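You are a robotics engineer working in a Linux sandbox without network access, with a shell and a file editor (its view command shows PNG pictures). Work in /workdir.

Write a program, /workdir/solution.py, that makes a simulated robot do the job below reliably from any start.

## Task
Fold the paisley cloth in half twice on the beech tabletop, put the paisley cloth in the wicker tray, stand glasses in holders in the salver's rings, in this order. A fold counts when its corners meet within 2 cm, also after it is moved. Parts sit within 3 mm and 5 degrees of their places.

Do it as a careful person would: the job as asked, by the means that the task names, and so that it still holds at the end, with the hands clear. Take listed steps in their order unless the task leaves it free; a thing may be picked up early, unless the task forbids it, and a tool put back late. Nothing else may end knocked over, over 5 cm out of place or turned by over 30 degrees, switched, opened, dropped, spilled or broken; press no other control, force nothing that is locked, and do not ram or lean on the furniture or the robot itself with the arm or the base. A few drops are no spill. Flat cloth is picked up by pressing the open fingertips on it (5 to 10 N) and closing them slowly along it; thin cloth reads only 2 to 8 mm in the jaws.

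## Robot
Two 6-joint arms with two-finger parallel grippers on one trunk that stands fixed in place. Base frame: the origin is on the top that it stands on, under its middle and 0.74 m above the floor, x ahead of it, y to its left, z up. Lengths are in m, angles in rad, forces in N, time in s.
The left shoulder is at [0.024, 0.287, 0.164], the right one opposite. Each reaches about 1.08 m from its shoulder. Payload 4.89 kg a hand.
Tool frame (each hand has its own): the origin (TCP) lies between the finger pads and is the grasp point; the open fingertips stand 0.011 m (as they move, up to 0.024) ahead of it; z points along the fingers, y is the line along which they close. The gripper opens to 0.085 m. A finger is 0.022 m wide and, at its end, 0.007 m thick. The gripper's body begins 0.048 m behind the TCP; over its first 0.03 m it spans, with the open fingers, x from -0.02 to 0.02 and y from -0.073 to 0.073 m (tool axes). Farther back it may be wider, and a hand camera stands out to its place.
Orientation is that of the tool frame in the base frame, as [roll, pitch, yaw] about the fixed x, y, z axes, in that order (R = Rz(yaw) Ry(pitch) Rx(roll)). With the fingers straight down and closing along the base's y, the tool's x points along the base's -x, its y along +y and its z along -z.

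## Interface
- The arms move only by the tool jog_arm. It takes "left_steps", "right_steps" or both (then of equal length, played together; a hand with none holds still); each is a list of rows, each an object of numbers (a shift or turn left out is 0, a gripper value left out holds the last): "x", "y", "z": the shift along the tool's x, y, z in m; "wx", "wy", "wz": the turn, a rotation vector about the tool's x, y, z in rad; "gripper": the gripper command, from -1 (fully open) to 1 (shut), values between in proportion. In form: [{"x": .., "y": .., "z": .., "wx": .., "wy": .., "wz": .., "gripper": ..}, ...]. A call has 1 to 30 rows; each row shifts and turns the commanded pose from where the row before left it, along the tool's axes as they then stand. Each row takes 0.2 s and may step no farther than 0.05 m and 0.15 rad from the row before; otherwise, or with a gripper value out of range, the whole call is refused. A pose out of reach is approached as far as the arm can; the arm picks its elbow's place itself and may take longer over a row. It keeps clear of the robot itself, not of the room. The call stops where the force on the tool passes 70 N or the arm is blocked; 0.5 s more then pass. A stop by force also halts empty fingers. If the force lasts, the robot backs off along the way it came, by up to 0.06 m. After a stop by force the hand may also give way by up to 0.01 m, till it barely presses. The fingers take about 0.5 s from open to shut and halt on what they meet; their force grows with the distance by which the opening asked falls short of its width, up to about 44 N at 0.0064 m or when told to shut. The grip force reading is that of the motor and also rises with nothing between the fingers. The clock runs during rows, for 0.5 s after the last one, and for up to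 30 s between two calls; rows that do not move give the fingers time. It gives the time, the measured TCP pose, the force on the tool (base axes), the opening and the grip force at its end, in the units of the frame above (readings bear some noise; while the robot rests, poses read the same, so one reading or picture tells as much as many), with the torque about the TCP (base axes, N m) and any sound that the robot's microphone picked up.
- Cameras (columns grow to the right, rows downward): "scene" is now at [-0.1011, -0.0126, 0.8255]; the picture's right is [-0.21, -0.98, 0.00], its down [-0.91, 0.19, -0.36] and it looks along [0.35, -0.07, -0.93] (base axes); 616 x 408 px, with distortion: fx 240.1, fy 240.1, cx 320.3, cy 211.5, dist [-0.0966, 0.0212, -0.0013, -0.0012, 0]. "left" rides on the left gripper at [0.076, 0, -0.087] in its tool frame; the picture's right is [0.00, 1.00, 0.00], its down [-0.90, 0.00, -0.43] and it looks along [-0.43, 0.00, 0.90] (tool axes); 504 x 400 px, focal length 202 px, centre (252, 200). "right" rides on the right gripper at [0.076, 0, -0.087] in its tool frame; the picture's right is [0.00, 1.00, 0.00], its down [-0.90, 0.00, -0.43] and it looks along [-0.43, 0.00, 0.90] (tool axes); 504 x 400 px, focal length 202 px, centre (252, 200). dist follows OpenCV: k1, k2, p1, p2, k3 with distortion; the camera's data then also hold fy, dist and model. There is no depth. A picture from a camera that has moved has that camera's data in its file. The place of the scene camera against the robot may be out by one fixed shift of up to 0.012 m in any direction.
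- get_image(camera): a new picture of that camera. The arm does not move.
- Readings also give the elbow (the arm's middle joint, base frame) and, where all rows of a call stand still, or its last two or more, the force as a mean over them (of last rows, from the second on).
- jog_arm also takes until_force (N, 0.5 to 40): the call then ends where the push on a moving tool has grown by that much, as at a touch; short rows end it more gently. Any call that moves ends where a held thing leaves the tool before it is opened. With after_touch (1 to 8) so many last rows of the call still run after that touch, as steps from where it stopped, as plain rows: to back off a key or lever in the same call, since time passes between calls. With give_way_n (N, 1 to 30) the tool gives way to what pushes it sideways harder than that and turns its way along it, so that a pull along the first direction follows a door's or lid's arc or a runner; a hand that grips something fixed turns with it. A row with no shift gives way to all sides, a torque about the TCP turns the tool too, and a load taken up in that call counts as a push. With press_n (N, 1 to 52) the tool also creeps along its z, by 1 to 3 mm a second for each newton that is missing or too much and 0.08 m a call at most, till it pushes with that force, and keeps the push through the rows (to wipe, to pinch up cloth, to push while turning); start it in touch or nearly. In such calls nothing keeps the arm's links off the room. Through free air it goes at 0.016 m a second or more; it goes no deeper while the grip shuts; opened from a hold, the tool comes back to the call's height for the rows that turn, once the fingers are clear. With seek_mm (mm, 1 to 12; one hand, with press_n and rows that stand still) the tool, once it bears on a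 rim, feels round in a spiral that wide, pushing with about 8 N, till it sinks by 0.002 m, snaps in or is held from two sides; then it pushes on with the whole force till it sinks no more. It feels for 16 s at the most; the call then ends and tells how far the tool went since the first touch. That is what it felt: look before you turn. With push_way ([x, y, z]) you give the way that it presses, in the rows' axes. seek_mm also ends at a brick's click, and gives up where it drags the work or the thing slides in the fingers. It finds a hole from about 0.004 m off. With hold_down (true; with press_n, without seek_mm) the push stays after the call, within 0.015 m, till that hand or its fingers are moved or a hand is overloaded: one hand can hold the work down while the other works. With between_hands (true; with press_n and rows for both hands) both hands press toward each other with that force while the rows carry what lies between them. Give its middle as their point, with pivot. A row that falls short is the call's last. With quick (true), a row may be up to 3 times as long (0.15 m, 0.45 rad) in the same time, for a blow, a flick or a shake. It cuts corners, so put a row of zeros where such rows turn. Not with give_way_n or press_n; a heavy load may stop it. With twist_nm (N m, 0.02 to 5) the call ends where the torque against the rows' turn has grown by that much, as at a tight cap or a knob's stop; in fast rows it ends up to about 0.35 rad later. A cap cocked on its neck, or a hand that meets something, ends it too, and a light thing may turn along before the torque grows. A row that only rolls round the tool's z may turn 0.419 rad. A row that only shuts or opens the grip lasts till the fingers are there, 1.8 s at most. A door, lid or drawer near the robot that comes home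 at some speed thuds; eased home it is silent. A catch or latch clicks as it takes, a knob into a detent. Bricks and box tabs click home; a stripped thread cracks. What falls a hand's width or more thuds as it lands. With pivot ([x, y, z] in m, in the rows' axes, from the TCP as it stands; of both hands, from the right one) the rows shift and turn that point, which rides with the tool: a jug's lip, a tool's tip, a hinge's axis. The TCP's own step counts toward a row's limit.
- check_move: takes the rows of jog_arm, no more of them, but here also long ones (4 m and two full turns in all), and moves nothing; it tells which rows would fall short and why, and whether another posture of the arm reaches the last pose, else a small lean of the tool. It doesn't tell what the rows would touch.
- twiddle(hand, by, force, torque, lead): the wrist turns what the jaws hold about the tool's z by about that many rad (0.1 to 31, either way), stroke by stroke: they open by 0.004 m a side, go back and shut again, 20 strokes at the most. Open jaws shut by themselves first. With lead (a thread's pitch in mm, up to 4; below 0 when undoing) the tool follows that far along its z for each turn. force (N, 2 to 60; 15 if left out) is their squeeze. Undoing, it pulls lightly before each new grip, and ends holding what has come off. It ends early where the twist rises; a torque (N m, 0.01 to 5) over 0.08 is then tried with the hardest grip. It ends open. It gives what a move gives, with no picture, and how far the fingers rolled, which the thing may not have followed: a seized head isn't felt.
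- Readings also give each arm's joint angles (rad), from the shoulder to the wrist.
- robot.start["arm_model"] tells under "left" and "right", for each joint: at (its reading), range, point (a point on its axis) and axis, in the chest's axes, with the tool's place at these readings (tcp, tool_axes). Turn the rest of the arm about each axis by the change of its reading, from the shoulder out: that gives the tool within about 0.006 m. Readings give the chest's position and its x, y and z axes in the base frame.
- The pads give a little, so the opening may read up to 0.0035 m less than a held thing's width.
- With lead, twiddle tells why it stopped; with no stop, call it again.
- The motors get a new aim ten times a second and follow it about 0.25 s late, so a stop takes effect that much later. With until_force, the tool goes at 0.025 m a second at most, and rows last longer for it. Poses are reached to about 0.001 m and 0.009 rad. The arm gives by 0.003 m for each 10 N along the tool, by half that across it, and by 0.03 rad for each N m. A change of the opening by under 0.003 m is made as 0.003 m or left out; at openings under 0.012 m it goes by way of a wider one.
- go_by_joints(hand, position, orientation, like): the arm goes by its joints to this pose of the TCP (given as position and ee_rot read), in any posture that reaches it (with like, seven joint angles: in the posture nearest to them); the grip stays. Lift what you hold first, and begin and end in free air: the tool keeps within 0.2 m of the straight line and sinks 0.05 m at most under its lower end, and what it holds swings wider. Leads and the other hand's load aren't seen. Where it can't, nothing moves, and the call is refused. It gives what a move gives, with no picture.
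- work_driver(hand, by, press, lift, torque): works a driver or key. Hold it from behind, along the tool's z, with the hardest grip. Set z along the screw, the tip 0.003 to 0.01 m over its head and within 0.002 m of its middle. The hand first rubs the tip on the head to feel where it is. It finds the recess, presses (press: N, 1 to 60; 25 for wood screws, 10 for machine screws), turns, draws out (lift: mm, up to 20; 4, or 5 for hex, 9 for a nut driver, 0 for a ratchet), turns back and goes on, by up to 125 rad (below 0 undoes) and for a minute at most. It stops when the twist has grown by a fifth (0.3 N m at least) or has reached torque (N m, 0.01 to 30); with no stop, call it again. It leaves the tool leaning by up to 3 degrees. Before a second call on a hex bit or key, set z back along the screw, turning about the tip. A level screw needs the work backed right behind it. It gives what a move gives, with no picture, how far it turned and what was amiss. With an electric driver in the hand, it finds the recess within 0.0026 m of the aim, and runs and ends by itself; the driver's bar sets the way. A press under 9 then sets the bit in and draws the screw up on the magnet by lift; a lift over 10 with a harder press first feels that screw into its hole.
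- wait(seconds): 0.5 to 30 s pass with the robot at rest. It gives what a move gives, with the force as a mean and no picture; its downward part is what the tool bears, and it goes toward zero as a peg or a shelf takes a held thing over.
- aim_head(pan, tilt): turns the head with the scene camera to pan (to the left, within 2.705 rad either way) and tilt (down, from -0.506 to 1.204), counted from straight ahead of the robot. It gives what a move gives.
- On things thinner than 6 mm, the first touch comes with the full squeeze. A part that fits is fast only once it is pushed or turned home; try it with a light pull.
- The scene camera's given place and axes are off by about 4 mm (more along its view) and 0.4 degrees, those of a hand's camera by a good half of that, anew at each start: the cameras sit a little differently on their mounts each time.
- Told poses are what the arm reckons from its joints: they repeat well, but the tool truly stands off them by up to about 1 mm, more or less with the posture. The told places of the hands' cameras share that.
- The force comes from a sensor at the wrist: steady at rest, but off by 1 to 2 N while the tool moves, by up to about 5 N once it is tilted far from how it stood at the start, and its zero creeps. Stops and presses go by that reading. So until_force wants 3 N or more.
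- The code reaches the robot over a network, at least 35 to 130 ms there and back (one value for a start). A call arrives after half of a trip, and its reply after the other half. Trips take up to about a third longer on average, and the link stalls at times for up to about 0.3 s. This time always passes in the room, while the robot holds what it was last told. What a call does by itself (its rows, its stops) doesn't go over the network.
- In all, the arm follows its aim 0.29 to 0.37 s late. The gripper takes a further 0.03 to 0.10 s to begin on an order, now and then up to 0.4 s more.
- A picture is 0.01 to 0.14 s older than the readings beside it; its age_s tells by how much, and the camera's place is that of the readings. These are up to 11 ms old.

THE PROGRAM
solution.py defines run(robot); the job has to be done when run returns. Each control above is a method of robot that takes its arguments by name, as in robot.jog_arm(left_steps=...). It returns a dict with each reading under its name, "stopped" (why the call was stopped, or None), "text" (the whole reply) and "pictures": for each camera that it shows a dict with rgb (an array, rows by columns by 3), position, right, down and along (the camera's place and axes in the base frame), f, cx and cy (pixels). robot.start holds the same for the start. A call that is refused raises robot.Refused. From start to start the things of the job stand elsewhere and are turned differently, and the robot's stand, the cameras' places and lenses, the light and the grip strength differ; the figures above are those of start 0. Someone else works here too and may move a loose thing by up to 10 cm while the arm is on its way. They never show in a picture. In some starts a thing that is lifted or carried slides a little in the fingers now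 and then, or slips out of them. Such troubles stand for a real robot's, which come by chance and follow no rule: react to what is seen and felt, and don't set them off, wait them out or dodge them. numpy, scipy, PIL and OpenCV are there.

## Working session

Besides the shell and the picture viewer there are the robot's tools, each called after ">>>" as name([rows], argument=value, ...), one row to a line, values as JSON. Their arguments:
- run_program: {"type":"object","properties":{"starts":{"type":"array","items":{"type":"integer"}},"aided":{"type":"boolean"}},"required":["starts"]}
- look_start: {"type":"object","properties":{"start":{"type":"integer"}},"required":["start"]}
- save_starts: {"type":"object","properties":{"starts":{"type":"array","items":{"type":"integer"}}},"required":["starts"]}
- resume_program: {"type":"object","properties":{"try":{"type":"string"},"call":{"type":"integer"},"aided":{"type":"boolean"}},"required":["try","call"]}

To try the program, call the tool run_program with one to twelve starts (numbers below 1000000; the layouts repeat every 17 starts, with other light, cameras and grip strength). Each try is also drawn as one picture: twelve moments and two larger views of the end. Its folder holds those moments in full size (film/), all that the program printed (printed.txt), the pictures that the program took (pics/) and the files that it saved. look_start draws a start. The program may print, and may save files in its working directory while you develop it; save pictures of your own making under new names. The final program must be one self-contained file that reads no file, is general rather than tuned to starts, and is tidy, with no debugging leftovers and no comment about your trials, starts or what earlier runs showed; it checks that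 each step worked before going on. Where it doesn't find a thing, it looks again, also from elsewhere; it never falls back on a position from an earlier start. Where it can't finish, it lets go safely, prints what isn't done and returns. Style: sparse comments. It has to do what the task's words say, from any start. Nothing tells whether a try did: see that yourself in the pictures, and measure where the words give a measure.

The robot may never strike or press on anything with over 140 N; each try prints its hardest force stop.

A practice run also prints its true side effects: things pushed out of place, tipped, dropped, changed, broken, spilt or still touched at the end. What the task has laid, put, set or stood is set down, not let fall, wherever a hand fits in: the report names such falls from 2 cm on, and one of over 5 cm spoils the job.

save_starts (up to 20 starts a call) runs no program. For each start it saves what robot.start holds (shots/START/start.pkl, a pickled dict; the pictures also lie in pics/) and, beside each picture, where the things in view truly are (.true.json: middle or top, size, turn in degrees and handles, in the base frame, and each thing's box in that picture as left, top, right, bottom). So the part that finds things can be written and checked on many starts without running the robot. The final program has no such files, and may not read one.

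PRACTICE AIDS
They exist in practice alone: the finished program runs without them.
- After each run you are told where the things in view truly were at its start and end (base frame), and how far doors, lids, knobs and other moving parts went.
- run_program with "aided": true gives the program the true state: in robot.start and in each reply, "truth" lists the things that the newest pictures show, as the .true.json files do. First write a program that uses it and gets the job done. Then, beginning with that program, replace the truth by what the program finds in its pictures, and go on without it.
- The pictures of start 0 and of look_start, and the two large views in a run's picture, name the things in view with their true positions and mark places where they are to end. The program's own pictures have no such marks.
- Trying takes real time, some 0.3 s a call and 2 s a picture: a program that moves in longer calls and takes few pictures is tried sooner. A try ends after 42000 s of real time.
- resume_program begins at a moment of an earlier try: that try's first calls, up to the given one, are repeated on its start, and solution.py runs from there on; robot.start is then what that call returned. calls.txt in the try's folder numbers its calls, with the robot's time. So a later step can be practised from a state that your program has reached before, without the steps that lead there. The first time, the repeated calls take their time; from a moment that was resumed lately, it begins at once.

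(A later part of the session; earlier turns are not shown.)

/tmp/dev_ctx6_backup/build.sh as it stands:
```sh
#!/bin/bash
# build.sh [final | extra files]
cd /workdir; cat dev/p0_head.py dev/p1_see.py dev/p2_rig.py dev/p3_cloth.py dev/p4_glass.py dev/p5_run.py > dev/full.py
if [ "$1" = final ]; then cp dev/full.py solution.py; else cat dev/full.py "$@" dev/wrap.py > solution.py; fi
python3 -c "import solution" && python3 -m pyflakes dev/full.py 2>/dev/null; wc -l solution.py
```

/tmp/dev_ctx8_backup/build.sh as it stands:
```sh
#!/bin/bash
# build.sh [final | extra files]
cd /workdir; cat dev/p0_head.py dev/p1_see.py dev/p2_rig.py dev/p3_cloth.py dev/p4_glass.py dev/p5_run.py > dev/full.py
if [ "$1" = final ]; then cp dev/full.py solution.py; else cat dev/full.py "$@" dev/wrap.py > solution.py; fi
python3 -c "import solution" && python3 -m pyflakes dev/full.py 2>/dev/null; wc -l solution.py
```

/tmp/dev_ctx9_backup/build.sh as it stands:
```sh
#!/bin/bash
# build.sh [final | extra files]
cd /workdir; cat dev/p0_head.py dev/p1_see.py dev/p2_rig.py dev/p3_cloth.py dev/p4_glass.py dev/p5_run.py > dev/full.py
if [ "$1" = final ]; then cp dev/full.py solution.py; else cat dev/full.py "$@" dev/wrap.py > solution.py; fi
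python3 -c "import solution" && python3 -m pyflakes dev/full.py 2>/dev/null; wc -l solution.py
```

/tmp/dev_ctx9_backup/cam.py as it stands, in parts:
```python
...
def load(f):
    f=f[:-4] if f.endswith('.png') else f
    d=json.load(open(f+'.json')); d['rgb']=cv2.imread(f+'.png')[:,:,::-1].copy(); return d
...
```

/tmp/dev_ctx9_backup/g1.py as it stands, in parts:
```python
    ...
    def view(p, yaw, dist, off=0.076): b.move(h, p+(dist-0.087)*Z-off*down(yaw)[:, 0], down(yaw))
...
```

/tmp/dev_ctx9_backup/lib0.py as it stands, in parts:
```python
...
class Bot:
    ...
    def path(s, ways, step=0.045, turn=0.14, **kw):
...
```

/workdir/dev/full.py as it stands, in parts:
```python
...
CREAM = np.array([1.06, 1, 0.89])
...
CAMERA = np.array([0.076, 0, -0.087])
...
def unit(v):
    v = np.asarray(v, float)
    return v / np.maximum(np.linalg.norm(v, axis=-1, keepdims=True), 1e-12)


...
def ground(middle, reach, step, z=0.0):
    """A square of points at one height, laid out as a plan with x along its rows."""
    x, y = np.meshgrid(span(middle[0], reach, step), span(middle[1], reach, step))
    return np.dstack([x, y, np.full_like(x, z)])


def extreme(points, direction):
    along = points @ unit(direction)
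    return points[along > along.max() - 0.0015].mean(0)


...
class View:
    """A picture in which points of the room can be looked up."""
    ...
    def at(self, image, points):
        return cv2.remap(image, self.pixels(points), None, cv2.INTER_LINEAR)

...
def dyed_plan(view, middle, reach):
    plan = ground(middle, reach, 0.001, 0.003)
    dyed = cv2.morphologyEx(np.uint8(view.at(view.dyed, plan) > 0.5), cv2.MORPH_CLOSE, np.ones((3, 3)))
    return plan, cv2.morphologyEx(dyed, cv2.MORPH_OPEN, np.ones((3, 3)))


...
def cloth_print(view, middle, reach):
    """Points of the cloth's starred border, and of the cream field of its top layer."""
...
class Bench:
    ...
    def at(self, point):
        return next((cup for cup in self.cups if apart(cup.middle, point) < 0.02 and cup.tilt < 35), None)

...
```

```bash
cd /workdir; cat dev/p2_rig.py dev/p5_run.py; ls runs/027_start5000/pics | head -50; cat runs/027_start5000/printed.txt; tail -20 runs/027_start5000/calls.txt
```

```text
# ---------------------------------------------------------------- motion

@dataclass
class Pose:
    tcp: np.ndarray
    axes: np.ndarray
    opening: float = None

    @property
    def tip(self):
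        return self.tcp + fingertip(0) * self.axes[:, 2]

    def moved(self, by, opening=None):
        return Pose(self.tcp + by, self.axes, opening)


def by_tip(tip, axes, opening=None):
    return Pose(tip - fingertip(0) * axes[:, 2], axes, opening)


def by_finger(tip, axes, opening, other):
    """The pose that has one fingertip at tip and the second finger toward other."""
    across = axes[:, 1] * np.sign(axes[:, 1] @ other)
    return Pose(tip + opening / 2 * across - fingertip(opening) * axes[:, 2], axes, opening)


def jaws(opening):
    return {'gripper': float(np.clip(1 - 2 * opening / WIDE_OPEN, -1, 1))}


class Rig:
    """The robot, moved by poses in the base frame."""

    def __init__(self, robot):
        self.robot, self.state = robot, robot.start
        self.base = {hand: flat(robot.start['arm_model'][hand]['point'][0]) for hand in SIDE}
        self.shift = {hand: np.zeros(3) for hand in SIDE}
        self.balance = dict.fromkeys(SIDE, 1)
        self.shut = dict.fromkeys(SIDE, False)

    def pose(self, hand):
        axes = Rotation.from_euler('xyz', self.state[f'{hand}_ee_rot']).as_matrix()
        return Pose(np.array(self.state[f'{hand}_position']), axes)

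    def opening(self, hand):
        return self.state[f'{hand}_grip_width']

    def look(self, camera, masked=True):
        picture = self.robot.get_image(camera=camera)['pictures'][camera]
        if camera not in SIDE:
            return View(picture)
        pose = self.pose(camera)
        fingers = (pose.tcp, pose.axes, self.opening(camera)) if masked else None
        return View(picture, self.shift[camera], fingers, self.balance[camera])

    def rows(self, ways, step, angle):
        """Rows through the way points, and for each row the way point that it leads to."""
        here, rows, leads = [self.pose(hand) for hand in ways], {hand: [] for hand in ways}, []
        for index, goals in enumerate(zip(*ways.values())):
            legs = [(goal.tcp - pose.tcp, Rotation.from_matrix(pose.axes.T @ goal.axes).as_rotvec())
                    for pose, goal in zip(here, goals)]
            longest = max(max(np.linalg.norm(run) / step, np.linalg.norm(spin) / angle) for run, spin in legs)
            count = min(1 + int(longest), MOST_ROWS)
            for steps, pose, goal, (run, spin) in zip(rows.values(), here, goals, legs):
                for k in range(count):
                    row = np.r_[run @ pose.axes @ Rotation.from_rotvec(spin * k / count).as_matrix(), spin] / count
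                    steps.append(dict(zip(('x', 'y', 'z', 'wx', 'wy', 'wz'), row.tolist())))
                    steps[-1].update({} if goal.opening is None else jaws(goal.opening))
            here, leads = goals, leads + [index] * count
        return rows, leads

    def play(self, rows, **options):
        """Runs rows; gives the reason of a stop and how many rows were begun."""
        try:
            self.state = self.robot.jog_arm(**{f'{hand}_steps': steps for hand, steps in rows.items()}, **options)
        except self.robot.Refused as refusal:
            raise Trouble(f'a move was refused: {refusal}') from refusal
        stop = self.state['stopped']
        row = re.search(r'row (\d+)', stop or '')
        begun = int(row[1]) if row else MOST_ROWS
        for hand, steps in rows.items():
            self.shut[hand] = [self.shut[hand], *(step['gripper'] == 1 for step in steps[:begun] if 'gripper' in step)][-1]
        return stop, begun

    def follow(self, ways, step=0.045, **options):
        """Goes through way points; tells whether a touch that was asked for ended the move."""
        for _ in range(12):
            rows, leads = self.rows(ways, step, 0.14)
            count = leads.index(leads[MOST_ROWS]) if len(leads) > MOST_ROWS else len(leads)
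            stop, begun = self.play({hand: steps[:count] for hand, steps in rows.items()}, **options)
            last = leads[min(begun, count) - 1]
            if not stop:
                short = max(np.linalg.norm(self.pose(hand).tcp - way[last].tcp) for hand, way in ways.items())
                if short > 0.008 and 'press_n' not in options:
                    raise Trouble('an arm fell short of its goal')
                if last == leads[-1]:
                    return False
            elif 'until_force' in options and 'as much as was asked' in stop:
                return True
            elif 'left the tool' not in stop or any(self.shut[hand] for hand in ways):
                break
            ways = {hand: way[last + (not stop):] for hand, way in ways.items()}
        raise Trouble(f'a move was stopped: {stop}')

    def move(self, hand, *poses, **options):
        return self.follow({hand: poses}, **options)

    def grip(self, hands, openings, **options):
        stop, _ = self.play({hand: [jaws(opening) for opening in openings] for hand in hands}, **options)
        if stop and 'left the tool' not in stop:
            raise Trouble(f'the fingers were stopped: {stop}')

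    def reaches(self, ways):
        rows = {f'{hand}_steps': steps for hand, steps in self.rows(ways, 0.3, 1.0)[0].items()}
        try:
            return 'every row is in reach' in self.robot.check_move(**rows)['text']
        except self.robot.Refused:
            return False

    def arm_heading(self, hand, bearing, radius):
        return bearing + SIDE[hand] * np.arcsin(min(WRIST_OFFSET / radius, 1))

    def route(self, hand, goal, height=TRAVEL_HEIGHT, start=None, count=None):
        """Way points up, round the arm's base and down, with the wrist's roll kept inside its range."""
        def polar(pose):
            arm, tilt = flat(pose.tcp) - self.base[hand], Rotation.from_matrix(swing(-Z, pose.axes[:, 2]))
            bearing, radius = heading(arm), np.linalg.norm(arm)
            roll = heading(tilt.inv().apply(pose.axes[:, 0])) - self.arm_heading(hand, bearing, radius)
            return np.r_[bearing, radius, max(pose.tcp[2], height), roll % (2 * np.pi), tilt.as_rotvec()]

        def pose_at(bearing, radius, z, roll, *tilt):
            axes = Rotation.from_rotvec(tilt).as_matrix() @ down(roll + self.arm_heading(hand, bearing, radius))
            return Pose(self.base[hand] + radius * toward(bearing) + z * Z, axes)
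        a, b = polar(start or self.pose(hand)), polar(goal)
        count = count or 1 + int(max(abs(b[0] - a[0]) / 0.4, abs(b[3] - a[3]) / 0.95))
        way = [pose_at(*point) for point in np.linspace(a, b, count + 1)]
        way[-1].opening = goal.opening
        return way + [goal]

    def travel(self, goals):
        self.follow({hand: self.route(hand, goal, count=6 if len(goals) > 1 else None) for hand, goal in goals.items()})

    def park(self, *hands):
        places = {hand: self.base[hand] + 0.36 * toward(PARK_BEARING[hand]) + 0.3 * Z for hand in hands}
        if max(apart(self.pose(hand).tcp, places[hand]) for hand in hands) > 0.01:
            self.travel({hand: Pose(places[hand], down(PARK_BEARING[hand] + np.pi), WIDE_OPEN) for hand in hands})

    def look_down(self, hand, point, height, yaw, back=0.0):
        """A picture from above a point, with the camera toward yaw and set back that way, as nearly as the arm can."""
        point, choices = flat(point), grid([0, 0.4, -0.4, 0.9, -0.9, 1.6, -1.6, np.pi], [0, 0.06], [0, 0.22, 0.45])
        for swerve, rise, lean in sorted(choices, key=lambda choice: abs(choice) @ [1, 15, 3]):
            spin, axes = turn(np.cross(point - self.base[hand], Z), lean), down(yaw + swerve)
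            goal = Pose(point + spin @ ((height + rise) * Z - axes @ (CAMERA - back * X)), spin @ axes, WIDE_OPEN)
            way = self.route(hand, goal)
            if goal.tcp[2] > 0.11 and self.reaches({hand: way}):
                self.move(hand, *way, goal)
                return self.look(hand)
        raise Trouble(f'the {hand} hand cannot get a view of the place')

    def calibrate(self, hand, middle):
        """Learns how the hand's camera sits, and its colour cast, from three views of the flat cloth."""
        bearing = heading(middle - self.base[hand])
        for _ in range(3):
            self.shift[hand] = np.zeros(3)
            views = [self.look_down(hand, middle + aside * toward(bearing + roll + np.pi / 2), 0.26, bearing + roll)
                     for roll, aside in ((np.pi, 0.1), (np.pi / 2, 0), (-np.pi / 2, 0))]
            shift, agreement = camera_shift(views, middle)
            if agreement > 0.95:
                self.shift[hand] = shift
                break
        cream = np.median([view.at(view.rgb, ground(middle, 0.08, 0.004)) for view in views], (0, 1, 2))
        self.balance[hand] = CREAM * cream[1] / cream

    def let_go(self, hand):
        """Lowers what the hand holds until it rests, frees it and rises, as far as each of these goes."""
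        width = self.opening(hand)
        with suppress(Trouble):
            if self.shut[hand] and width > CLOTH_HELD:
                pose = self.pose(hand)
                self.move(hand, pose.moved(min(0.016 - pose.tip[2], 0) * Z), until_force=4)
        with suppress(Trouble):
            self.grip([hand], [width + 0.016] * 3)
            pose = self.pose(hand)
            self.move(hand, pose.moved(max(TRAVEL_HEIGHT - pose.tcp[2], 0) * Z), step=0.03)


def overviews(rig, hand):
    """Ever more laborious ways to see the table."""
    yield [rig.look('scene')]
    for spot in (WORK_MIDDLE + 0.2 * toward(angle) for angle in np.radians([0, -100, 100])):
        try:
            yield [rig.look_down(hand, spot, 0.5, yaw) for yaw in (np.pi, np.pi / 2)]
        except Trouble:
            continue


def locate(rig, hand, thing, guess=None, avoid=()):
    """The pose of the cloth, tray or salver, confirmed from near by."""
    def guesses():
        if guess is not None:
            yield guess
        for views in overviews(rig, hand):
            poses = search(views, thing.outline, WORK_MIDDLE, 0.55, 8)
            yield from [pose for pose in poses if all(apart(pose[:3], other[:3]) > 0.2 for other in avoid)][:2]
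    for rough in guesses():
        yaws = heading(rough[:3] - rig.base[hand]) + np.radians([200, 130])
        try:
            views = [rig.look_down(hand, rough[:3], thing.height, yaw, 0.17 * thing.height) for yaw in yaws]
        except Trouble:
            continue
        pose = thing.near(views, rough)
        if pose is not None:
            return pose
    raise Trouble(f'the {thing.name} was not found')


# ---------------------------------------------------------------- the job

def do_job(rig, steps):
    rig.park('left', 'right')
    cloth = locate(rig, 'left', THE_CLOTH)
    rig.calibrate('left', cloth[:3])
    tray = locate(rig, 'left', THE_TRAY, avoid=[cloth])
    salver = locate(rig, 'left', THE_SALVER, avoid=[cloth, tray])
    bench = survey(rig, salver, salver[:3] + 0.12 * unit(flat(-salver[:3])))
    bench = clear_cloth(rig, bench, cloth)
    rig.park('left')
    fold_and_stow(rig, cloth, tray)
    steps.pop(0)
    bench = survey(rig, bench.salver, work_middle(bench))
    persist(rig, bench, lambda bench, failures: next_move(rig, bench, failures))
    steps.pop(0)
    rig.park('left')


def run(robot):
    rig = Rig(robot)
    steps = ['folding the cloth and laying it in the tray', 'standing the glasses in the rings']
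    try:
        do_job(rig, steps)
    except Exception as trouble:
        print(f'Stopped: {trouble}. Not done: {"; ".join(steps) or "nothing"}.')
        for hand in SIDE:
            rig.let_go(hand)
000_left.json
000_left.png
000_right.json
000_right.png
000_scene.json
000_scene.png
004_scene.json
004_scene.png
009_left.json
009_left.png
013_left.json
013_left.png
016_left.json
016_left.png
020_left.json
020_left.png
024_left.json
024_left.png
025_scene.json
025_scene.png
029_left.json
029_left.png
032_left.json
032_left.png
036_left.json
036_left.png
040_left.json
040_left.png
044_left.json
044_left.png
047_left.json
047_left.png
051_left.json
051_left.png
055_left.json
055_left.png
056_scene.json
056_scene.png
060_left.json
060_left.png
063_left.json
063_left.png
067_left.json
067_left.png
071_left.json
071_left.png
079_right.json
079_right.png
083_right.json
083_right.png
Stopped: an arm fell short of its goal. Not done: folding the cloth and laying it in the tray; standing the glasses in the rings.
65 133.0 s jog_arm
66 133.1 s get_image
67 133.2 s check_move
68 139.3 s jog_arm
69 139.4 s get_image
70 140.6 s check_move
71 147.3 s jog_arm
72 147.4 s get_image
73 147.5 s check_move
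74 149.3 s jog_arm
75 149.4 s get_image
76 156.2 s jog_arm
77 158.5 s jog_arm
78 158.6 s get_image
79 158.7 s get_image
80 160.3 s jog_arm
81 161.9 s jog_arm
82 162.8 s jog_arm
83 164.4 s jog_arm
84 165.3 s jog_arm
```

```bash
cd /workdir; ls runs/027_start5000/pics | tail -22; python3 - <<'E'
from PIL import Image
import glob
d='runs/027_start5000/pics/'
fs=[d+'098_left.png',d+'099_right.png',d+'004_scene.png',d+'056_scene.png']
im=Image.new('RGB',(1240,820))
for k,f in enumerate(fs): im.paste(Image.open(f),(620*(k%2),410*(k//2)))
im.save('/tmp/m.png')
E
cat runs/027_start5000/pics/098_left.json; echo; cat runs/027_start5000/pics/099_right.json
```

```text
060_left.json
060_left.png
063_left.json
063_left.png
067_left.json
067_left.png
071_left.json
071_left.png
079_right.json
079_right.png
083_right.json
083_right.png
086_right.json
086_right.png
090_right.json
090_right.png
094_right.json
094_right.png
098_left.json
098_left.png
099_right.json
099_right.png
{"position": [0.0454, 0.0987, 0.238], "right": [0.7186, 0.6946, 0.0358], "down": [0.615, -0.6586, 0.4335], "along": [0.3247, -0.2896, -0.9004], "f": 202.4, "cx": 252.0, "cy": 200.0, "age_s": 0.133}
{"position": [0.3724, -0.239, 0.2364], "right": [-0.718, -0.6951, -0.0361], "down": [-0.6397, 0.6386, 0.4278], "along": [-0.2744, 0.3303, -0.9032], "f": 202.4, "cx": 252.0, "cy": 200.0, "age_s": 0.108}
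```

View /tmp/m.png

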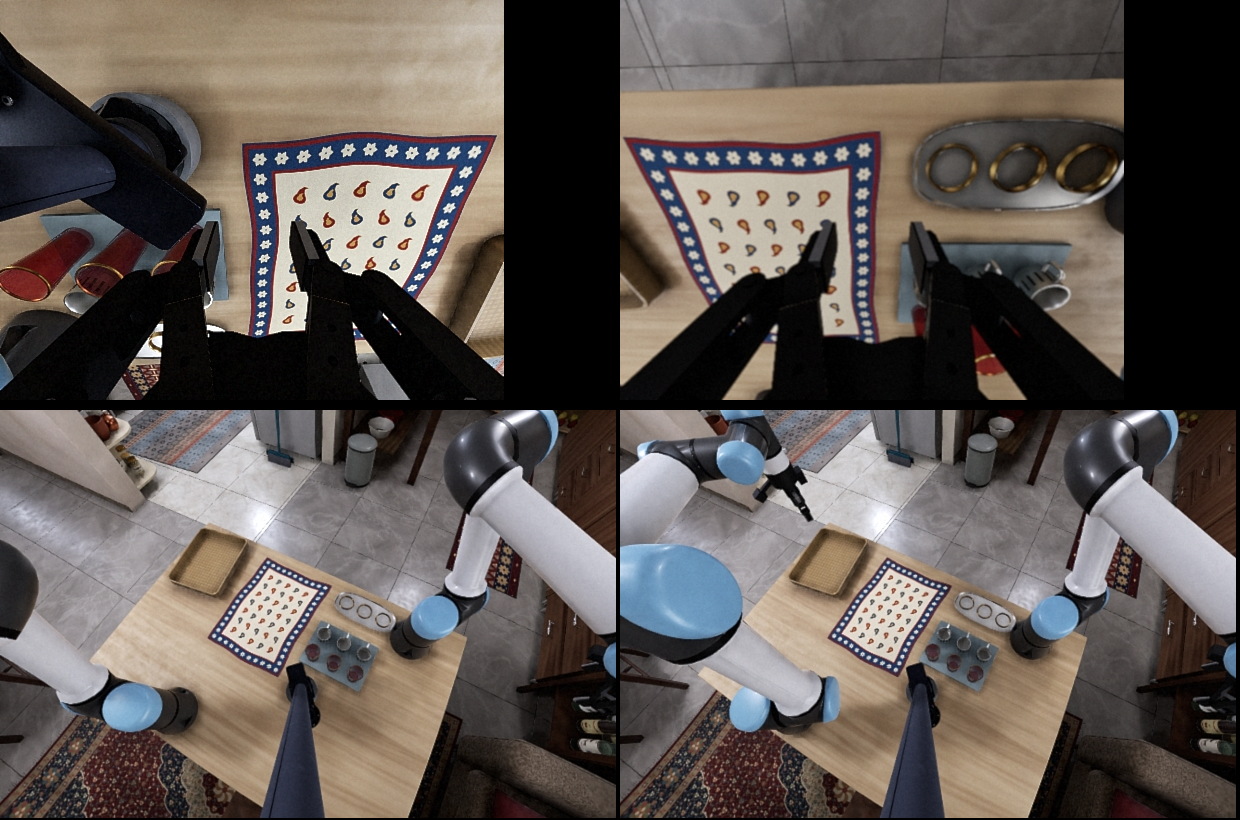

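```bash
cd /workdir; cat > dev/t70.py <<'E'
import sys, json, numpy as np, cv2
sys.path.insert(0,'/workdir/dev')
from full import *
from PIL import Image
d='/workdir/runs/027_start5000/pics/'
def pic(n):
    p=json.load(open(d+n+'.json')); p['rgb']=np.array(Image.open(d+n+'.png').convert('RGB')); return p
def handpose(p):
    r,dn,al=(np.array(p[k]) for k in('right','down','along'))
    y=r; x=-0.9*dn-0.43*al; z=-0.43*dn+0.9*al
    A=np.column_stack([unit(x),y,unit(z)])
    return np.array(p['position'])-A@CAMERA,A
# balance from calibrate views
mid=np.array([0.33,0.04,0])
vs=[]
for n in ('016_left','020_left','024_left'):
    p=pic(n); vs.append(View(p,hand=(*handpose(p),0.085)))
cream = np.median([view.at(view.rgb, ground(mid, 0.08, 0.004)) for view in vs], (0, 1, 2))
bal=CREAM*cream[1]/cream; print(cream,bal)
p=pic('098_left'); v=View(p,hand=(*handpose(p),0.046),balance=bal)
c=np.array([0.07,0.067,0])
plan,dyed=dyed_plan(v,c,0.16)
rgb=v.at(v.rgb,plan)
border,field=cloth_print(v,c,0.16)
out=np.uint8(np.clip(rgb,0,255)).copy()
for b in border:
    i=int(round((b[1]-c[1]+0.16)/0.001)); j=int(round((b[0]-c[0]+0.16)/0.001)); out[i,j]=(0,255,0)
V=np.array([-.707,.707,0]);U=np.array([.707,.707,0])
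print(extreme(border,V-U))
Image.fromarray(np.hstack([out,np.dstack([dyed*255]*3)])).resize((1284,642),0).save('/tmp/m.png')
E
dev/build.sh final; python3 dev/t70.py
```

```text
1667 solution.py
[200.11719 197.0625  184.71094] [1.04381964 1.         0.94951402]
[-0.0805     -0.08758333  0.        ]
```

View /tmp/m.png

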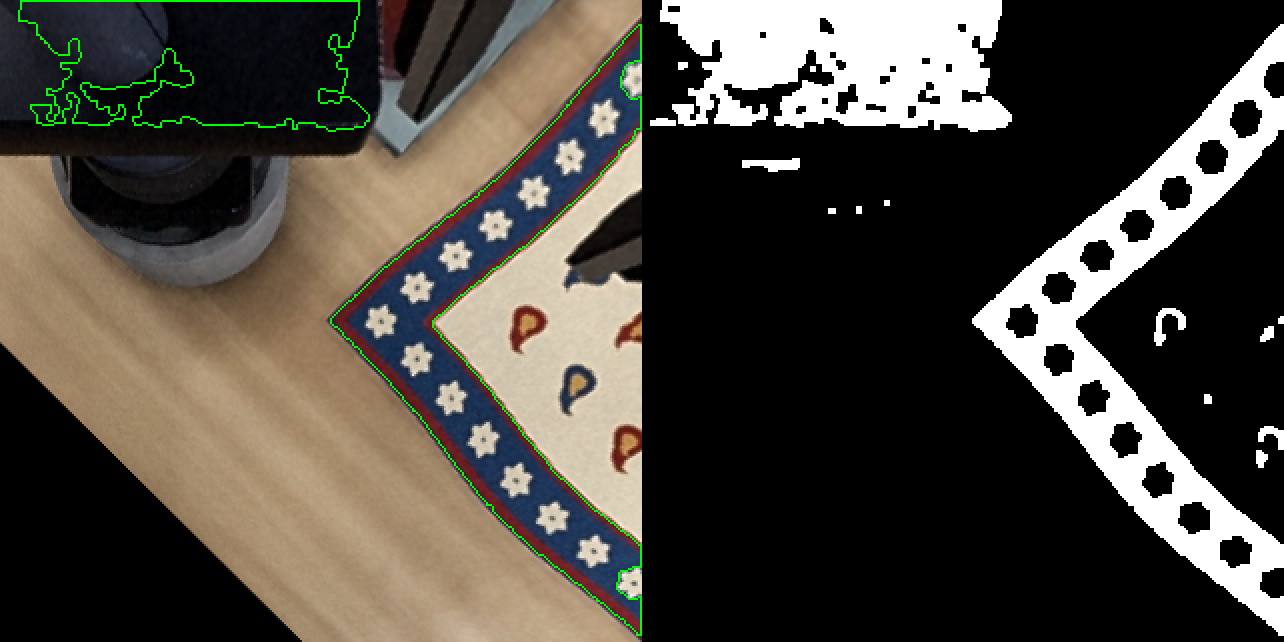

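```bash
cd /workdir; cat dev/wrap.py; cat dev/lg.py; ls runs | sed 's/_start.*//' | sort | uniq -c | tail -12
```

```text
# ================================================================ dev logging
import pickle, sys, time, traceback
np.set_printoptions(suppress=True, precision=4, linewidth=200)
LOG = []
def _stack():
    f, out = sys._getframe(2), []
    while f and f.f_code.co_name != 'run':
        out.append(f'{f.f_code.co_name}:{f.f_lineno}'); f = f.f_back
    return out
class Spy:
    def __init__(s, robot): s._r, s.n, s.checks = robot, 0, 0
    def __getattr__(s, k):
        a = getattr(s._r, k)
        if k in ('start', 'Refused'): return a
        def call(**kw):
            r = a(**kw); s.n += 1
            if k == 'check_move': s.checks += 1; LOG.append(dict(n=s.n, k=k, stack=_stack(), text=r['text'][:300])); return r
            LOG.append(dict(n=s.n, k=k, stack=_stack(), kw={a: b for a, b in kw.items() if 'steps' not in a}, shift=dict(RIG[0].shift), balance=dict(RIG[0].balance),
                            **{a: b for a, b in r.items() if a not in ('pictures', 'text')}, text=r['text'] if r.get('stopped') else ''))
            return r
        return call
RIG = []
def _trace(name):
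    f = globals()[name]
    def g(*a, **k):
        t = time.process_time()
        try: r = f(*a, **k)
        except Trouble as e: LOG.append(dict(k='trouble', name=name, text=str(e))); raise
        o = r
        if name == 'survey': o = (r.salver, [dict(vars(c), views=None) for c in r.cups])
        elif name == 'plan_grasp': o = r and [vars(p) for p in r]
        elif name == 'clamp_overhang': o = vars(r[0])
        elif name == "tray_way": o = [vars(p) for p in r]
        elif hasattr(r, '__dataclass_fields__'): o = dict(vars(r), views=None)
        LOG.append(dict(k='ret', name=name, out=o, cpu=time.process_time()-t, stack=_stack()))
        return r
    globals()[name] = g
for _n in ('locate camera_shift table_edge find_table top_corner outer_corner skew press pinch_near_corners first_fold clamp_overhang clamp_place second_fold clamp_packet lay_in_tray check_tray tray_way tray_stayed corner_droops '
           'survey plan_grasp look_again check_seat fit_held lower_into transfer free_spots').split(): _trace(_n)
_near = Level.near
def _near2(s, views, rough):
    r = _near(s, views, rough)
    LOG.append(dict(k='ret', name='near', what=s.name, out=r, score=None if r is None else float(s.score(views, r[None])[0]), stack=_stack())); return r
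Level.near = _near2
_init = Rig.__init__
def _init2(s, robot): _init(s, robot); RIG.append(s)
Rig.__init__ = _init2
_do = do_job
def do_job(rig, steps):
    try: _do(rig, steps)
    except Trouble: raise
    except Exception: print(traceback.format_exc()[-900:]); raise
_run = run
def run(robot):
    spy = Spy(robot)
    try: _run(spy)
    except Exception: print(traceback.format_exc()[-900:])
    finally: pickle.dump(LOG, open('log.pkl', 'wb'))
    print('calls', spy.n, 'checks', spy.checks, 't', RIG[0].state['time'])
import os;os.chdir("/workdir")
import pickle,glob,numpy as np,sys
np.set_printoptions(suppress=True,precision=3,linewidth=200)
U=np.array([1,1,0])/2**.5;V=np.array([-1,1,0])/2**.5;Z=np.array([0,0,1.])
def uv(p): p=np.asarray(p,float)[...,:3]; return np.round(1000*np.stack([p@U,p@V,p@Z],-1)).astype(int)
def fm(p): p=uv(p); return ','.join(map(str,p)) if p.ndim==1 else ' | '.join(','.join(map(str,q)) for q in p)
def things(l,name):
    t=l.get('truth') or []
    if isinstance(t,dict): t=t['things']
    return [x for x in t if x['name']==name]
def log(d):
    L=pickle.load(open(d+'/log.pkl','rb')); fs=iter(sorted((f for f in glob.glob(d+'/pics/*.png') if '/000_' not in f),key=lambda f:int(f.split('/')[-1].split('_')[0])))
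    for l in L:
        if l['k']=='get_image': l['file']=next(fs,None)
    return L
def where(l): return '<'.join(s.split(':')[0] for s in l['stack'] if s.split(':')[0] not in('g','play','follow','move','look','call','do_job','fold_and_stow','_fs','<listcomp>','<dictcomp>'))
def views(L,pred,shift=True):
    from tl import View,load,Rotation
    st={}; out=[]
    for l in L:
        st.update(l)
        if l['k']=='get_image' and pred(l):
            h=l['kw']['camera']
            out.append(View(load(l['file'])) if h=='scene' else View(load(l['file']),l['shift'][h]*shift,(np.array(st[h+'_position']),Rotation.from_euler('xyz',st[h+'_ee_rot']).as_matrix(),st[h+'_grip_width']),l.get('balance',{}).get(h,1)))
    return out
      1 017
      1 018
     12 019
     12 020
     12 021
     12 022
     12 023
     12 024
     12 025
     12 026
     12 027
      1 028
```

```bash
cd /workdir; cat dev/p4_glass.py
```

```text
# ---------------------------------------------------------------- the glasses

@dataclass
class Seat:
    """Where a cup's foot is to rest, which way the cup is to point, and how high the wall round that place is."""
    kind: str
    foot: np.ndarray
    axis: np.ndarray
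    wall: float = 0.0
    row: np.ndarray = None


@dataclass
class Bench:
    """What the last survey showed."""
    salver: np.ndarray
    cups: list
    views: list

    @property
    def rings(self):
        return self.salver[:3] + RING_PITCH * np.outer([-1, 0, 1], toward(self.salver[3]))

    def at(self, point):
        return next((cup for cup in self.cups if apart(cup.middle, point) < 0.02 and cup.tilt < 35), None)

    def ring_of(self, cup):
        return next((ring for ring in self.rings if self.at(ring) is cup), None)

    def without(self, cup):
        return [other for other in self.cups if other is not cup]

    def askew(self, cup):
        """Whether a cup is at a ring without sitting in it."""
        ring = self.ring_of(cup)
        return ring is not None and (apart(cup.top, ring) > ASKEW[cup.kind] or cup.kind == 'holder' and cup.tilt > 7)

    def around(self, cup):
        """What is in the way when a cup is moved; a glass in a ring hides its holder."""
        ring = self.ring_of(cup)
        hides = ring is not None and cup.kind == 'glass'
        return self.without(cup) + ([Cup('holder', ring + (RING_FLOOR + HEIGHT['holder']) * Z, Z, 0, [])] if hides else [])

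    def loose(self, kind):
        return [cup for cup in self.cups if cup.kind == kind and self.ring_of(cup) is None]

    def lacks(self, kind, least=CUP_SEEN):
        """Whether fewer cups of a kind are accounted for than there are rings."""
        seen = [cup for cup in self.cups if cup.kind == kind and cup.score > least]
        hidden = [cup for cup in map(self.at, self.rings) if cup and cup.kind != kind and kind == 'holder']
        return len(seen + hidden) < RINGS

    def add(self, cups):
        """Takes in new candidates; at a ring whose gold is hidden a poorer fit will do."""
        for cup in cups:
            rings = [ring for ring in self.rings if apart(cup.middle, ring) < 0.02 and cup.tilt < 35]
            cup.score += 0.12 * any(max(gold_shown(view, ring) for view in cup.views) < 0.6 for ring in rings)
        self.cups = distinct(self.cups + cups)


def two_views(rig, spot, height):
    bearing = heading(spot - rig.base['left'])
    return [rig.look_down('left', spot, height + more, bearing + roll, 0.045) for roll, more in ((3.7, 0), (2.2, 0.03))]


def study(rig, bench, cup):
    """Replaces a doubtful or lying cup by what it turns out to be from near by."""
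    with suppress(Trouble):
        views = cup.views + two_views(rig, cup.middle, 0.22)
        ring, bench.cups = bench.ring_of(cup), bench.without(cup)
        bench.add([fit_any_way(views, cup.kind, cup.top, cup.axis)] + ([] if ring is None else ring_cups(views, ring)))
        for lying in (False, True):
            bench.add(find_cups(views, cup.kind, cup.middle, 0.05, lying, 3))


def survey(rig, salver, middle):
    """Finds the salver and all cups, looking further afield while some are missing."""
    rig.park('right')
    views = two_views(rig, middle, 0.3)
    pose = THE_SALVER.near(views, salver)
    bench = Bench(locate(rig, 'left', THE_SALVER, salver) if pose is None else pose, [], views)
    for spot in [middle, bench.salver[:3], *(middle + 0.22 * toward(np.radians([45, 205, 105, -15, 155])))]:
        try:
            views = views if spot is middle else two_views(rig, spot, 0.3)
        except Trouble:
            continue
        for ring in bench.rings:
            bench.add(ring_cups(views, ring))
        for kind, lying in (('glass', False), ('holder', False), ('glass', True), ('holder', True)):
            if bench.lacks(kind, CUP_SURE if kind == 'glass' or not lying else CUP_SEEN):
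                bench.add(find_cups(views, kind, spot, 0.21, lying))
        for cup in [cup for cup in bench.cups if cup.views is views and (cup.score < CUP_SURE or cup.tilt > 45 or bench.askew(cup))]:
            study(rig, bench, cup)
        if not any(map(bench.lacks, HEIGHT)):
            break
    for cup in bench.cups:
        cup.handle = find_handle(cup) if cup.kind == 'holder' else None
    return bench


def free_spots(rig, bench, cup, cloth):
    """Bare level places for a cup within easy reach of the left hand, the best first."""
    plan = ground(cup.middle, 0.36, 0.003, 0.004)
    rough, colours = [], []
    for view in bench.views:
        colours.append(cv2.GaussianBlur(np.log(view.at(view.rgb, plan) + 25), None, 1.0))
        slope = cv2.morphologyEx(colours[-1], cv2.MORPH_GRADIENT, np.ones((3, 3))).max(2) + 1 - view.at(view.clear, plan)
        rough.append(cv2.dilate(slope, cv2.getStructuringElement(cv2.MORPH_ELLIPSE, (17, 17))))
    cost = np.min(rough, 0) + 0.5 * apart(plan, cup.middle) + 0.3 * (colours[0].mean(2) < np.median(colours[0]) - 0.5)
    keep_off = [(other.middle, 0.08) for other in bench.without(cup)] + [(ring, 0.09) for ring in bench.rings]
    keep_off += [(np.zeros(3), 0.13), (rig.base['right'], 0.19)]
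    cost[((plan - bench.salver[:3]) @ unit(flat(-bench.salver[:3])) < 0.03) | (plan[..., 0] < 0.02)] = 9
    if cloth is not None:
        u, v = level_axes(cloth, cloth[:3], 2)
        cost[(abs((plan - cloth[:3]) @ np.c_[u, v]) < np.array(CLOTH) / 2 + 0.075).all(-1)] = 9
        keep_off += [(corner, 0.11) for corner in near_corners(cloth).values()]
    for point, distance in keep_off:
        cost[apart(plan, point) < distance] = 9
    return [flat(spot) for spot in peaks(plan.reshape(-1, 3), -cost.ravel(), 3, 0.06)]


def hand_balls(opening):
    """Balls (x, y, z, radius) that cover the gripper, in the tool's frame."""
    pad = opening / 2 + 0.0035
    half = [(x, pad, z, 0.004) for x in (-0.008, 0, 0.008) for z in (fingertip(opening) - 0.003, 0.003, -0.012)]
    half += [(0, pad + 0.009, -0.024, 0.01), (0, (pad + 0.07) / 2, -0.042, 0.012)]
    half += [(x, y, -0.06, 0.012) for x in (-0.008, 0.008) for y in (0.01, 0.035, 0.061)]
    back = [(0, 0, -0.12, 0.045), (0, 0, -0.17, 0.045), (0.045, 0, -0.09, 0.018), (*CAMERA, 0.018)]
    return np.r_[half, np.multiply(half, [1, -1, 1, 1]), back]


def cup_balls(cup):
    rim = circle(RIM - 0.004, 12) @ swing(Z, cup.axis).T
    points = [cup.top - depth * cup.axis + rim for depth in np.linspace(0.004, HEIGHT[cup.kind] - 0.004, 5)]
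    points = np.concatenate(points + ([] if cup.handle is None else [handle_line(cup, cup.handle)]))
    return np.c_[points, np.full(len(points), 0.004)]


def clearance(balls, poses, cups, floor, handles=()):
    """The least gap between balls that ride on the tool and the cups or the floor, for each pose."""
    points = np.array([pose.tcp + balls[:, :3] @ pose.axes.T for pose in poses])
    gaps = [points[..., 2] - floor]
    for cup in cups:
        along = (points - cup.middle) @ cup.axis
        wide = np.linalg.norm(points - cup.middle - along[..., None] * cup.axis, axis=-1) - RIM
        high = abs(along) - HEIGHT[cup.kind] / 2
        gaps.append(np.hypot(np.maximum(wide, 0), np.maximum(high, 0)) + np.minimum(np.maximum(wide, high), 0))
    for cup in [*cups, *handles]:
        if cup.handle is not None:
            gaps.append(np.linalg.norm(points[:, :, None] - handle_line(cup, cup.handle), axis=-1).min(-1) - 0.003)
    return (np.min(gaps, 0) - balls[:, 3]).min(1)


def carried(cup, before, after):
    """The cup after the hand that holds it has gone from one pose to another."""
    spin = after.axes @ before.axes.T
    return replace(cup, top=after.tcp + spin @ (cup.top - before.tcp), axis=spin @ cup.axis,
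                   handle=None if cup.handle is None else spin @ cup.handle)


def seated(cup, pose, seat):
    """The hand's pose that sets the cup it holds on the seat."""
    spin = swing(cup.axis, seat.axis)
    return Pose(seat.foot + spin @ (pose.tcp - cup.foot), spin @ pose.axes)


def awkwardness(rig, poses, others, floor, handles):
    """A cost for each pose of the open hand: crowded, leaning far, or turned badly where the right arm's base is near."""
    gap = np.min([clearance(hand_balls(GRASP_OPEN), [pose.moved(k * Z) for pose in poses], others, floor, handles)
                  for k in (0, 0.015, 0.03)], 0)
    off_base = flat(poses[0].tcp) - rig.base['right']
    cramped = np.interp(np.linalg.norm(off_base), [0.12, 0.19], [1, 0])
    x, y, z = np.transpose([pose.axes for pose in poses], (2, 1, 0))
    cost = 150 * np.maximum(0.008 - gap, 0) + 3 * abs(y[2])
    cost += (0.25 + 3 * cramped) * abs(np.arccos(np.clip(-z[2], -1, 1)) - np.radians(15 + 8 * cramped))
    cost += 4 * cramped * abs(wrap(heading(x) - heading(off_base) + 0.15))
    return np.where(gap > -0.001, cost, np.inf)


def plan_grasp(rig, hand, cup, seat, others, known):
    """The hand's poses for taking a cup and for seating it: clear of its neighbours and within reach."""
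    lying, stands = cup.tilt > 45, seat.axis[2] > 0.5
    leans = [0, 12, 22, 32] if not lying else [42, 52, 62, -55, -65] if stands else [65, 90, 115, -65, -90, -115]
    yaws = np.radians(np.arange(0, 360, 5))
    grips = np.array([down(yaw, lean) for lean, yaw in grid(np.radians(leans), yaws)])
    depth = 0.0125 if not lying else 0.025 if cup.kind == 'glass' else 0.017
    frames = [swing(Z, axis) @ turn(Z, heading(axis)) for axis in (cup.axis, seat.axis)]
    picks, puts = ([Pose(top - frame @ (depth * Z + 0.008 * grip[:, 2]), frame @ grip) for grip in grips]
                   for top, frame in zip((cup.top, seat.foot + HEIGHT[cup.kind] * seat.axis), frames))
    floor = cup_balls(cup)[:, 2].min() - (0.012 if lying else 0.004)
    pick_cost = awkwardness(rig, picks, others, floor, [cup])
    put_cost = awkwardness(rig, puts, others, 0.011 if stands else -0.008, [])
    turned = wrap(yaws - yaws[:, None])
    pair_cost = 0.15 * abs(wrap(turned - heading(cup.axis))) * (not lying)
    if cup.handle is not None and seat.row is not None:
        askew = abs(toward(heading(cup.handle @ frames[0]) + turned) @ seat.row)
        pair_cost = pair_cost + np.where(askew < 0.8, askew, np.inf)

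    def way(pose):
        return rig.route(hand, pose.moved(0.06 * Z, GRASP_OPEN)) + [pose]

    def within_reach(pose):
        key = hand, pose.tcp.tobytes(), pose.axes.tobytes()
        if key not in known:
            known[key] = rig.reaches({hand: way(pose) + [Pose(pose.tcp, pose.axes @ turn(Z, spare)) for spare in (0.07, -0.07)]})
        return known[key]

    def likeness(k):
        return np.exp(((grips * grips[k]).sum((1, 2)) - 3) / 0.3 ** 2)
    for _ in range(60):
        cost = pick_cost.reshape(len(leans), -1, 1) + put_cost.reshape(len(leans), 1, -1) + pair_cost
        if np.isinf(cost.min()):
            break
        lean, i, j = np.unravel_index(np.argmin(cost), cost.shape)
        p, q = lean * len(yaws) + i, lean * len(yaws) + j
        if not within_reach(picks[p]):
            pick_cost += 0.5 * likeness(p)
            pick_cost[p] = np.inf
        elif not within_reach(puts[q]):
            put_cost += 0.4 * likeness(q)
            put_cost[q] = np.inf
        else:
            carry = carry_way(rig, hand, cup, picks[p], puts[q], seat, others) + [puts[q]]
            swept = np.concatenate([cup_balls(carried(cup, picks[p], pose))[:, :3] for pose in carry[1:]])
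            if min(apart(swept, rig.base['right']).min() - BASE_RADIUS, apart(swept, 0).min() - POST_RADIUS) < 0.008:
                pair_cost[abs(wrap(turned - turned[i, j])) < 0.15] += 0.5
            elif rig.reaches({hand: way(picks[p]) + carry}):
                return picks[p], puts[q]
            else:
                pick_cost += 0.2 * likeness(p)
                put_cost += 0.2 * likeness(q)
    return None


def carry_way(rig, hand, cup, pick, put, seat, others):
    """The lowest way from the pick to just above the seat on which nothing is brushed."""
    balls = cup_balls(cup)
    balls = np.r_[hand_balls(2 * RIM), np.c_[(balls[:, :3] - pick.tcp) @ pick.axes, balls[:, 3]]]
    hover = put.moved((seat.wall + 0.014) * Z)
    for height in hover.tcp[2] + np.arange(0, 0.13, 0.01):
        dense = rig.route(hand, hover, height, pick, 24)[:-1]
        if dense[0].tcp[2] > pick.tcp[2] + 0.012 and clearance(balls, dense, others, 0.011).min() > 0.008:
            break
    return dense[::2] + [hover]


def look_again(view, cup):
    """Sharpens a cup's place from a near view, and sees that it is still there."""
    near = fit_cup([view], cup.kind, cup.top, cup.axis)
    if near.score < CUP_SEEN - 0.1 or apart(near.top, cup.top) > 0.007:
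        raise Trouble(f'the {cup.kind} is no longer where it was')
    return replace(cup, top=fit_cup([view, view, *cup.views], cup.kind, cup.top, cup.axis).top)


def check_seat(rig, bench, seat, yaw):
    """The seat as it is seen from right above."""
    if seat.kind == 'table':
        return seat
    view = rig.look_down('left', seat.foot, 0.23, yaw, 0.02)
    if seat.kind == 'holder':
        return replace(seat, foot=flat(look_again(view, bench.at(seat.foot)).top) + seat.foot[2] * Z)
    pose = THE_SALVER.near([view], bench.salver)
    if pose is None or apart(pose[:3], bench.salver[:3]) > 0.007:
        raise Trouble('the salver is no longer where it was')
    rings = replace(bench, salver=THE_SALVER.fit([view, view, *bench.views], bench.salver, 0.001)[0]).rings
    return replace(seat, foot=rings[np.argmin(apart(rings, seat.foot))] + RING_FLOOR * Z)


def take(rig, hand, cup, pick):
    """Comes down on a cup, looking at it on the way, and grips it; gives the cup as last seen."""
    rig.travel({hand: pick.moved(0.09 * Z, GRASP_OPEN)})
    for height in (0.09, 0.045):
        rig.move(hand, pick.moved(height * Z))
        near = look_again(rig.look(hand), cup)
        pick, cup = pick.moved(near.top - cup.top), near
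    if rig.move(hand, pick.moved(0.04 * Z), pick, step=0.01, until_force=6) and rig.pose(hand).tcp[2] > pick.tcp[2] + 0.005:
        raise Trouble('the fingers met something on their way down')
    rig.grip([hand], [0.052, 0, 0])
    if not 0.036 < rig.opening(hand) < 0.051:
        raise Trouble('the fingers did not close on a cup')
    return cup


def lower_into(rig, hand, cup, seat):
    """Lowers the held cup until it rests, and tries a little to each side where it lands on the wall."""
    pose = rig.pose(hand)
    seen = fit_held(rig.look(hand, masked=False), cup, pose)
    slid = np.linalg.norm(seen.foot - cup.foot) > 0.005 and seen.score > CUP_SEEN
    first, second = (seated(guess, pose, seat) for guess in ((seen, cup) if slid else (cup, seen)))
    ahead = unit(flat(first.axes[:, 0]))
    tries = [first, second] + [first.moved(0.004 * step) for step in (ahead, -ahead, np.cross(Z, ahead), np.cross(ahead, Z))]

    def sink(put):
        rig.move(hand, put.moved((seat.wall + 0.012) * Z), step=0.02)
        if not rig.move(hand, put.moved(-0.009 * Z), step=0.004, until_force=4):
            raise Trouble(f'the {cup.kind} met nothing where its seat was')
        return rig.pose(hand).tcp[2] - put.tcp[2]
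    short = []
    for put in tries:
        short.append(sink(put))
        if not seat.wall or short[-1] < 0.45 * seat.wall:
            return
        lift(rig, [hand], 0.01)
    if min(short) > 0.015:
        raise Trouble(f'the {cup.kind} would not go into its seat')
    sink(tries[np.argmin(short)])


def means(rig, bench, cup, goal, cloth):
    """Hands and seats for a move: its goal, else a free spot, else one where a lying cup can be got at better."""
    if goal:
        yield 'left', goal
    spots = free_spots(rig, bench, cup, cloth)
    for hand in SIDE:
        yield from ((hand, Seat('table', spot, Z)) for spot in spots)
        if cup.tilt > 45 and cloth is None:
            for axis in toward(heading(spots[0] - rig.base['left']) + np.radians([70, -70])):
                yield hand, Seat('table', spots[0] + RIM * Z - HEIGHT[cup.kind] / 2 * axis, axis)


def transfer(rig, bench, cup, goal, cloth):
    """Moves a cup by the first means that will do; tells whether it went to its goal."""
    others, known = bench.around(cup), {}
    for hand, seat in means(rig, bench, cup, goal, cloth):
        rig.park('right' if hand == 'left' else 'left')
        plan = plan_grasp(rig, hand, cup, seat, others, known)
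        if plan:
            break
    else:
        raise Trouble(f'no way was found to move the {cup.kind}')
    pick, put = plan
    aim = check_seat(rig, bench, seat, heading(put.axes[:, 0]))
    cup = take(rig, hand, cup, pick)
    pick = rig.pose(hand)
    way = carry_way(rig, hand, cup, pick, put.moved(aim.foot - seat.foot), aim, others)
    try:
        rig.move(hand, *way, step=0.03)
        lower_into(rig, hand, carried(cup, pick, rig.pose(hand)), aim)
    except Trouble:
        if rig.opening(hand) > 0.03:
            reached = np.argmin([apart(pose.tcp, rig.pose(hand).tcp) for pose in way])
            rig.move(hand, *way[:max(reached, 1)][::-1], pick.moved(0.012 * Z), step=0.03)
        raise
    pose = rig.pose(hand)
    rig.move(hand, pose.moved(0, 0.054), pose.moved(0, 0.062), pose, pose.moved(0.07 * Z), step=0.02)
    return seat is goal


def next_move(rig, bench, failures):
    """The cup to move next and its goal, if it can go there at once; None when every ring has its glass."""
    rings = sorted(bench.rings, key=lambda ring: apart(ring, rig.base['right']))
    moves = {'holder': [], 'glass': []}
    for ring in rings:
        cup = bench.at(ring)
        into_ring = Seat('ring', ring + RING_FLOOR * Z, Z, RING_WALL, toward(bench.salver[3]))
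        if cup and bench.askew(cup):
            moves['holder'].append((cup, into_ring if cup.kind == 'holder' else None))
        elif not cup or cup.kind == 'holder':
            kind = 'glass' if cup else 'holder'
            goal = Seat('holder', flat(cup.top) + (RING_FLOOR + HOLDER_FLOOR) * Z, Z, HEIGHT['holder'] - HOLDER_FLOOR) if cup else into_ring
            loose = sorted(bench.loose(kind), key=lambda c: 0.05 * (c.tilt > 10) - apart(c.middle, rig.base['right']))
            moves[kind] += [(other, goal if other.tilt < 45 else None) for other in loose] or [None]
    moves = moves['holder'] + moves['glass']
    if moves and not any(moves):
        raise Trouble('a glass or a holder was not found')
    moves = [move for move in moves if move]
    return moves[failures // 2 % len(moves)] if moves else None


def work_middle(bench):
    points = np.array([cup.middle for cup in bench.cups] + list(bench.rings))
    (x, y), _ = cv2.minEnclosingCircle(np.float32(points[:, :2]))
    return np.array([x, y, 0])


def persist(rig, bench, choose, cloth=None):
    """Makes the chosen move and surveys in turn, until there is none."""
    failures = 0
    for _ in range(22):
        try:
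            move = choose(bench, failures)
            if not move:
                return bench
            failures = 0 if transfer(rig, bench, *move, cloth) else failures
        except Trouble as trouble:
            failures += 1
            if failures > 6:
                raise
            print(f'Trying again: {trouble}.')
            for hand in SIDE:
                rig.let_go(hand)
        bench = survey(rig, bench.salver, work_middle(bench))
    raise Trouble('the cups could not all be put in place')


def clear_cloth(rig, bench, cloth):
    """Stands any cup that lies on or against the cloth out of its way."""
    u, v = level_axes(cloth, cloth[:3], 2)

    def choose(bench, _):
        for cup in bench.cups:
            if (abs((cup_balls(cup)[:, :3] - cloth[:3]) @ np.c_[u, v]) < np.array(CLOTH) / 2 + 0.01).all(1).any():
                return cup, None
        return None
    return persist(rig, bench, choose, cloth)
```

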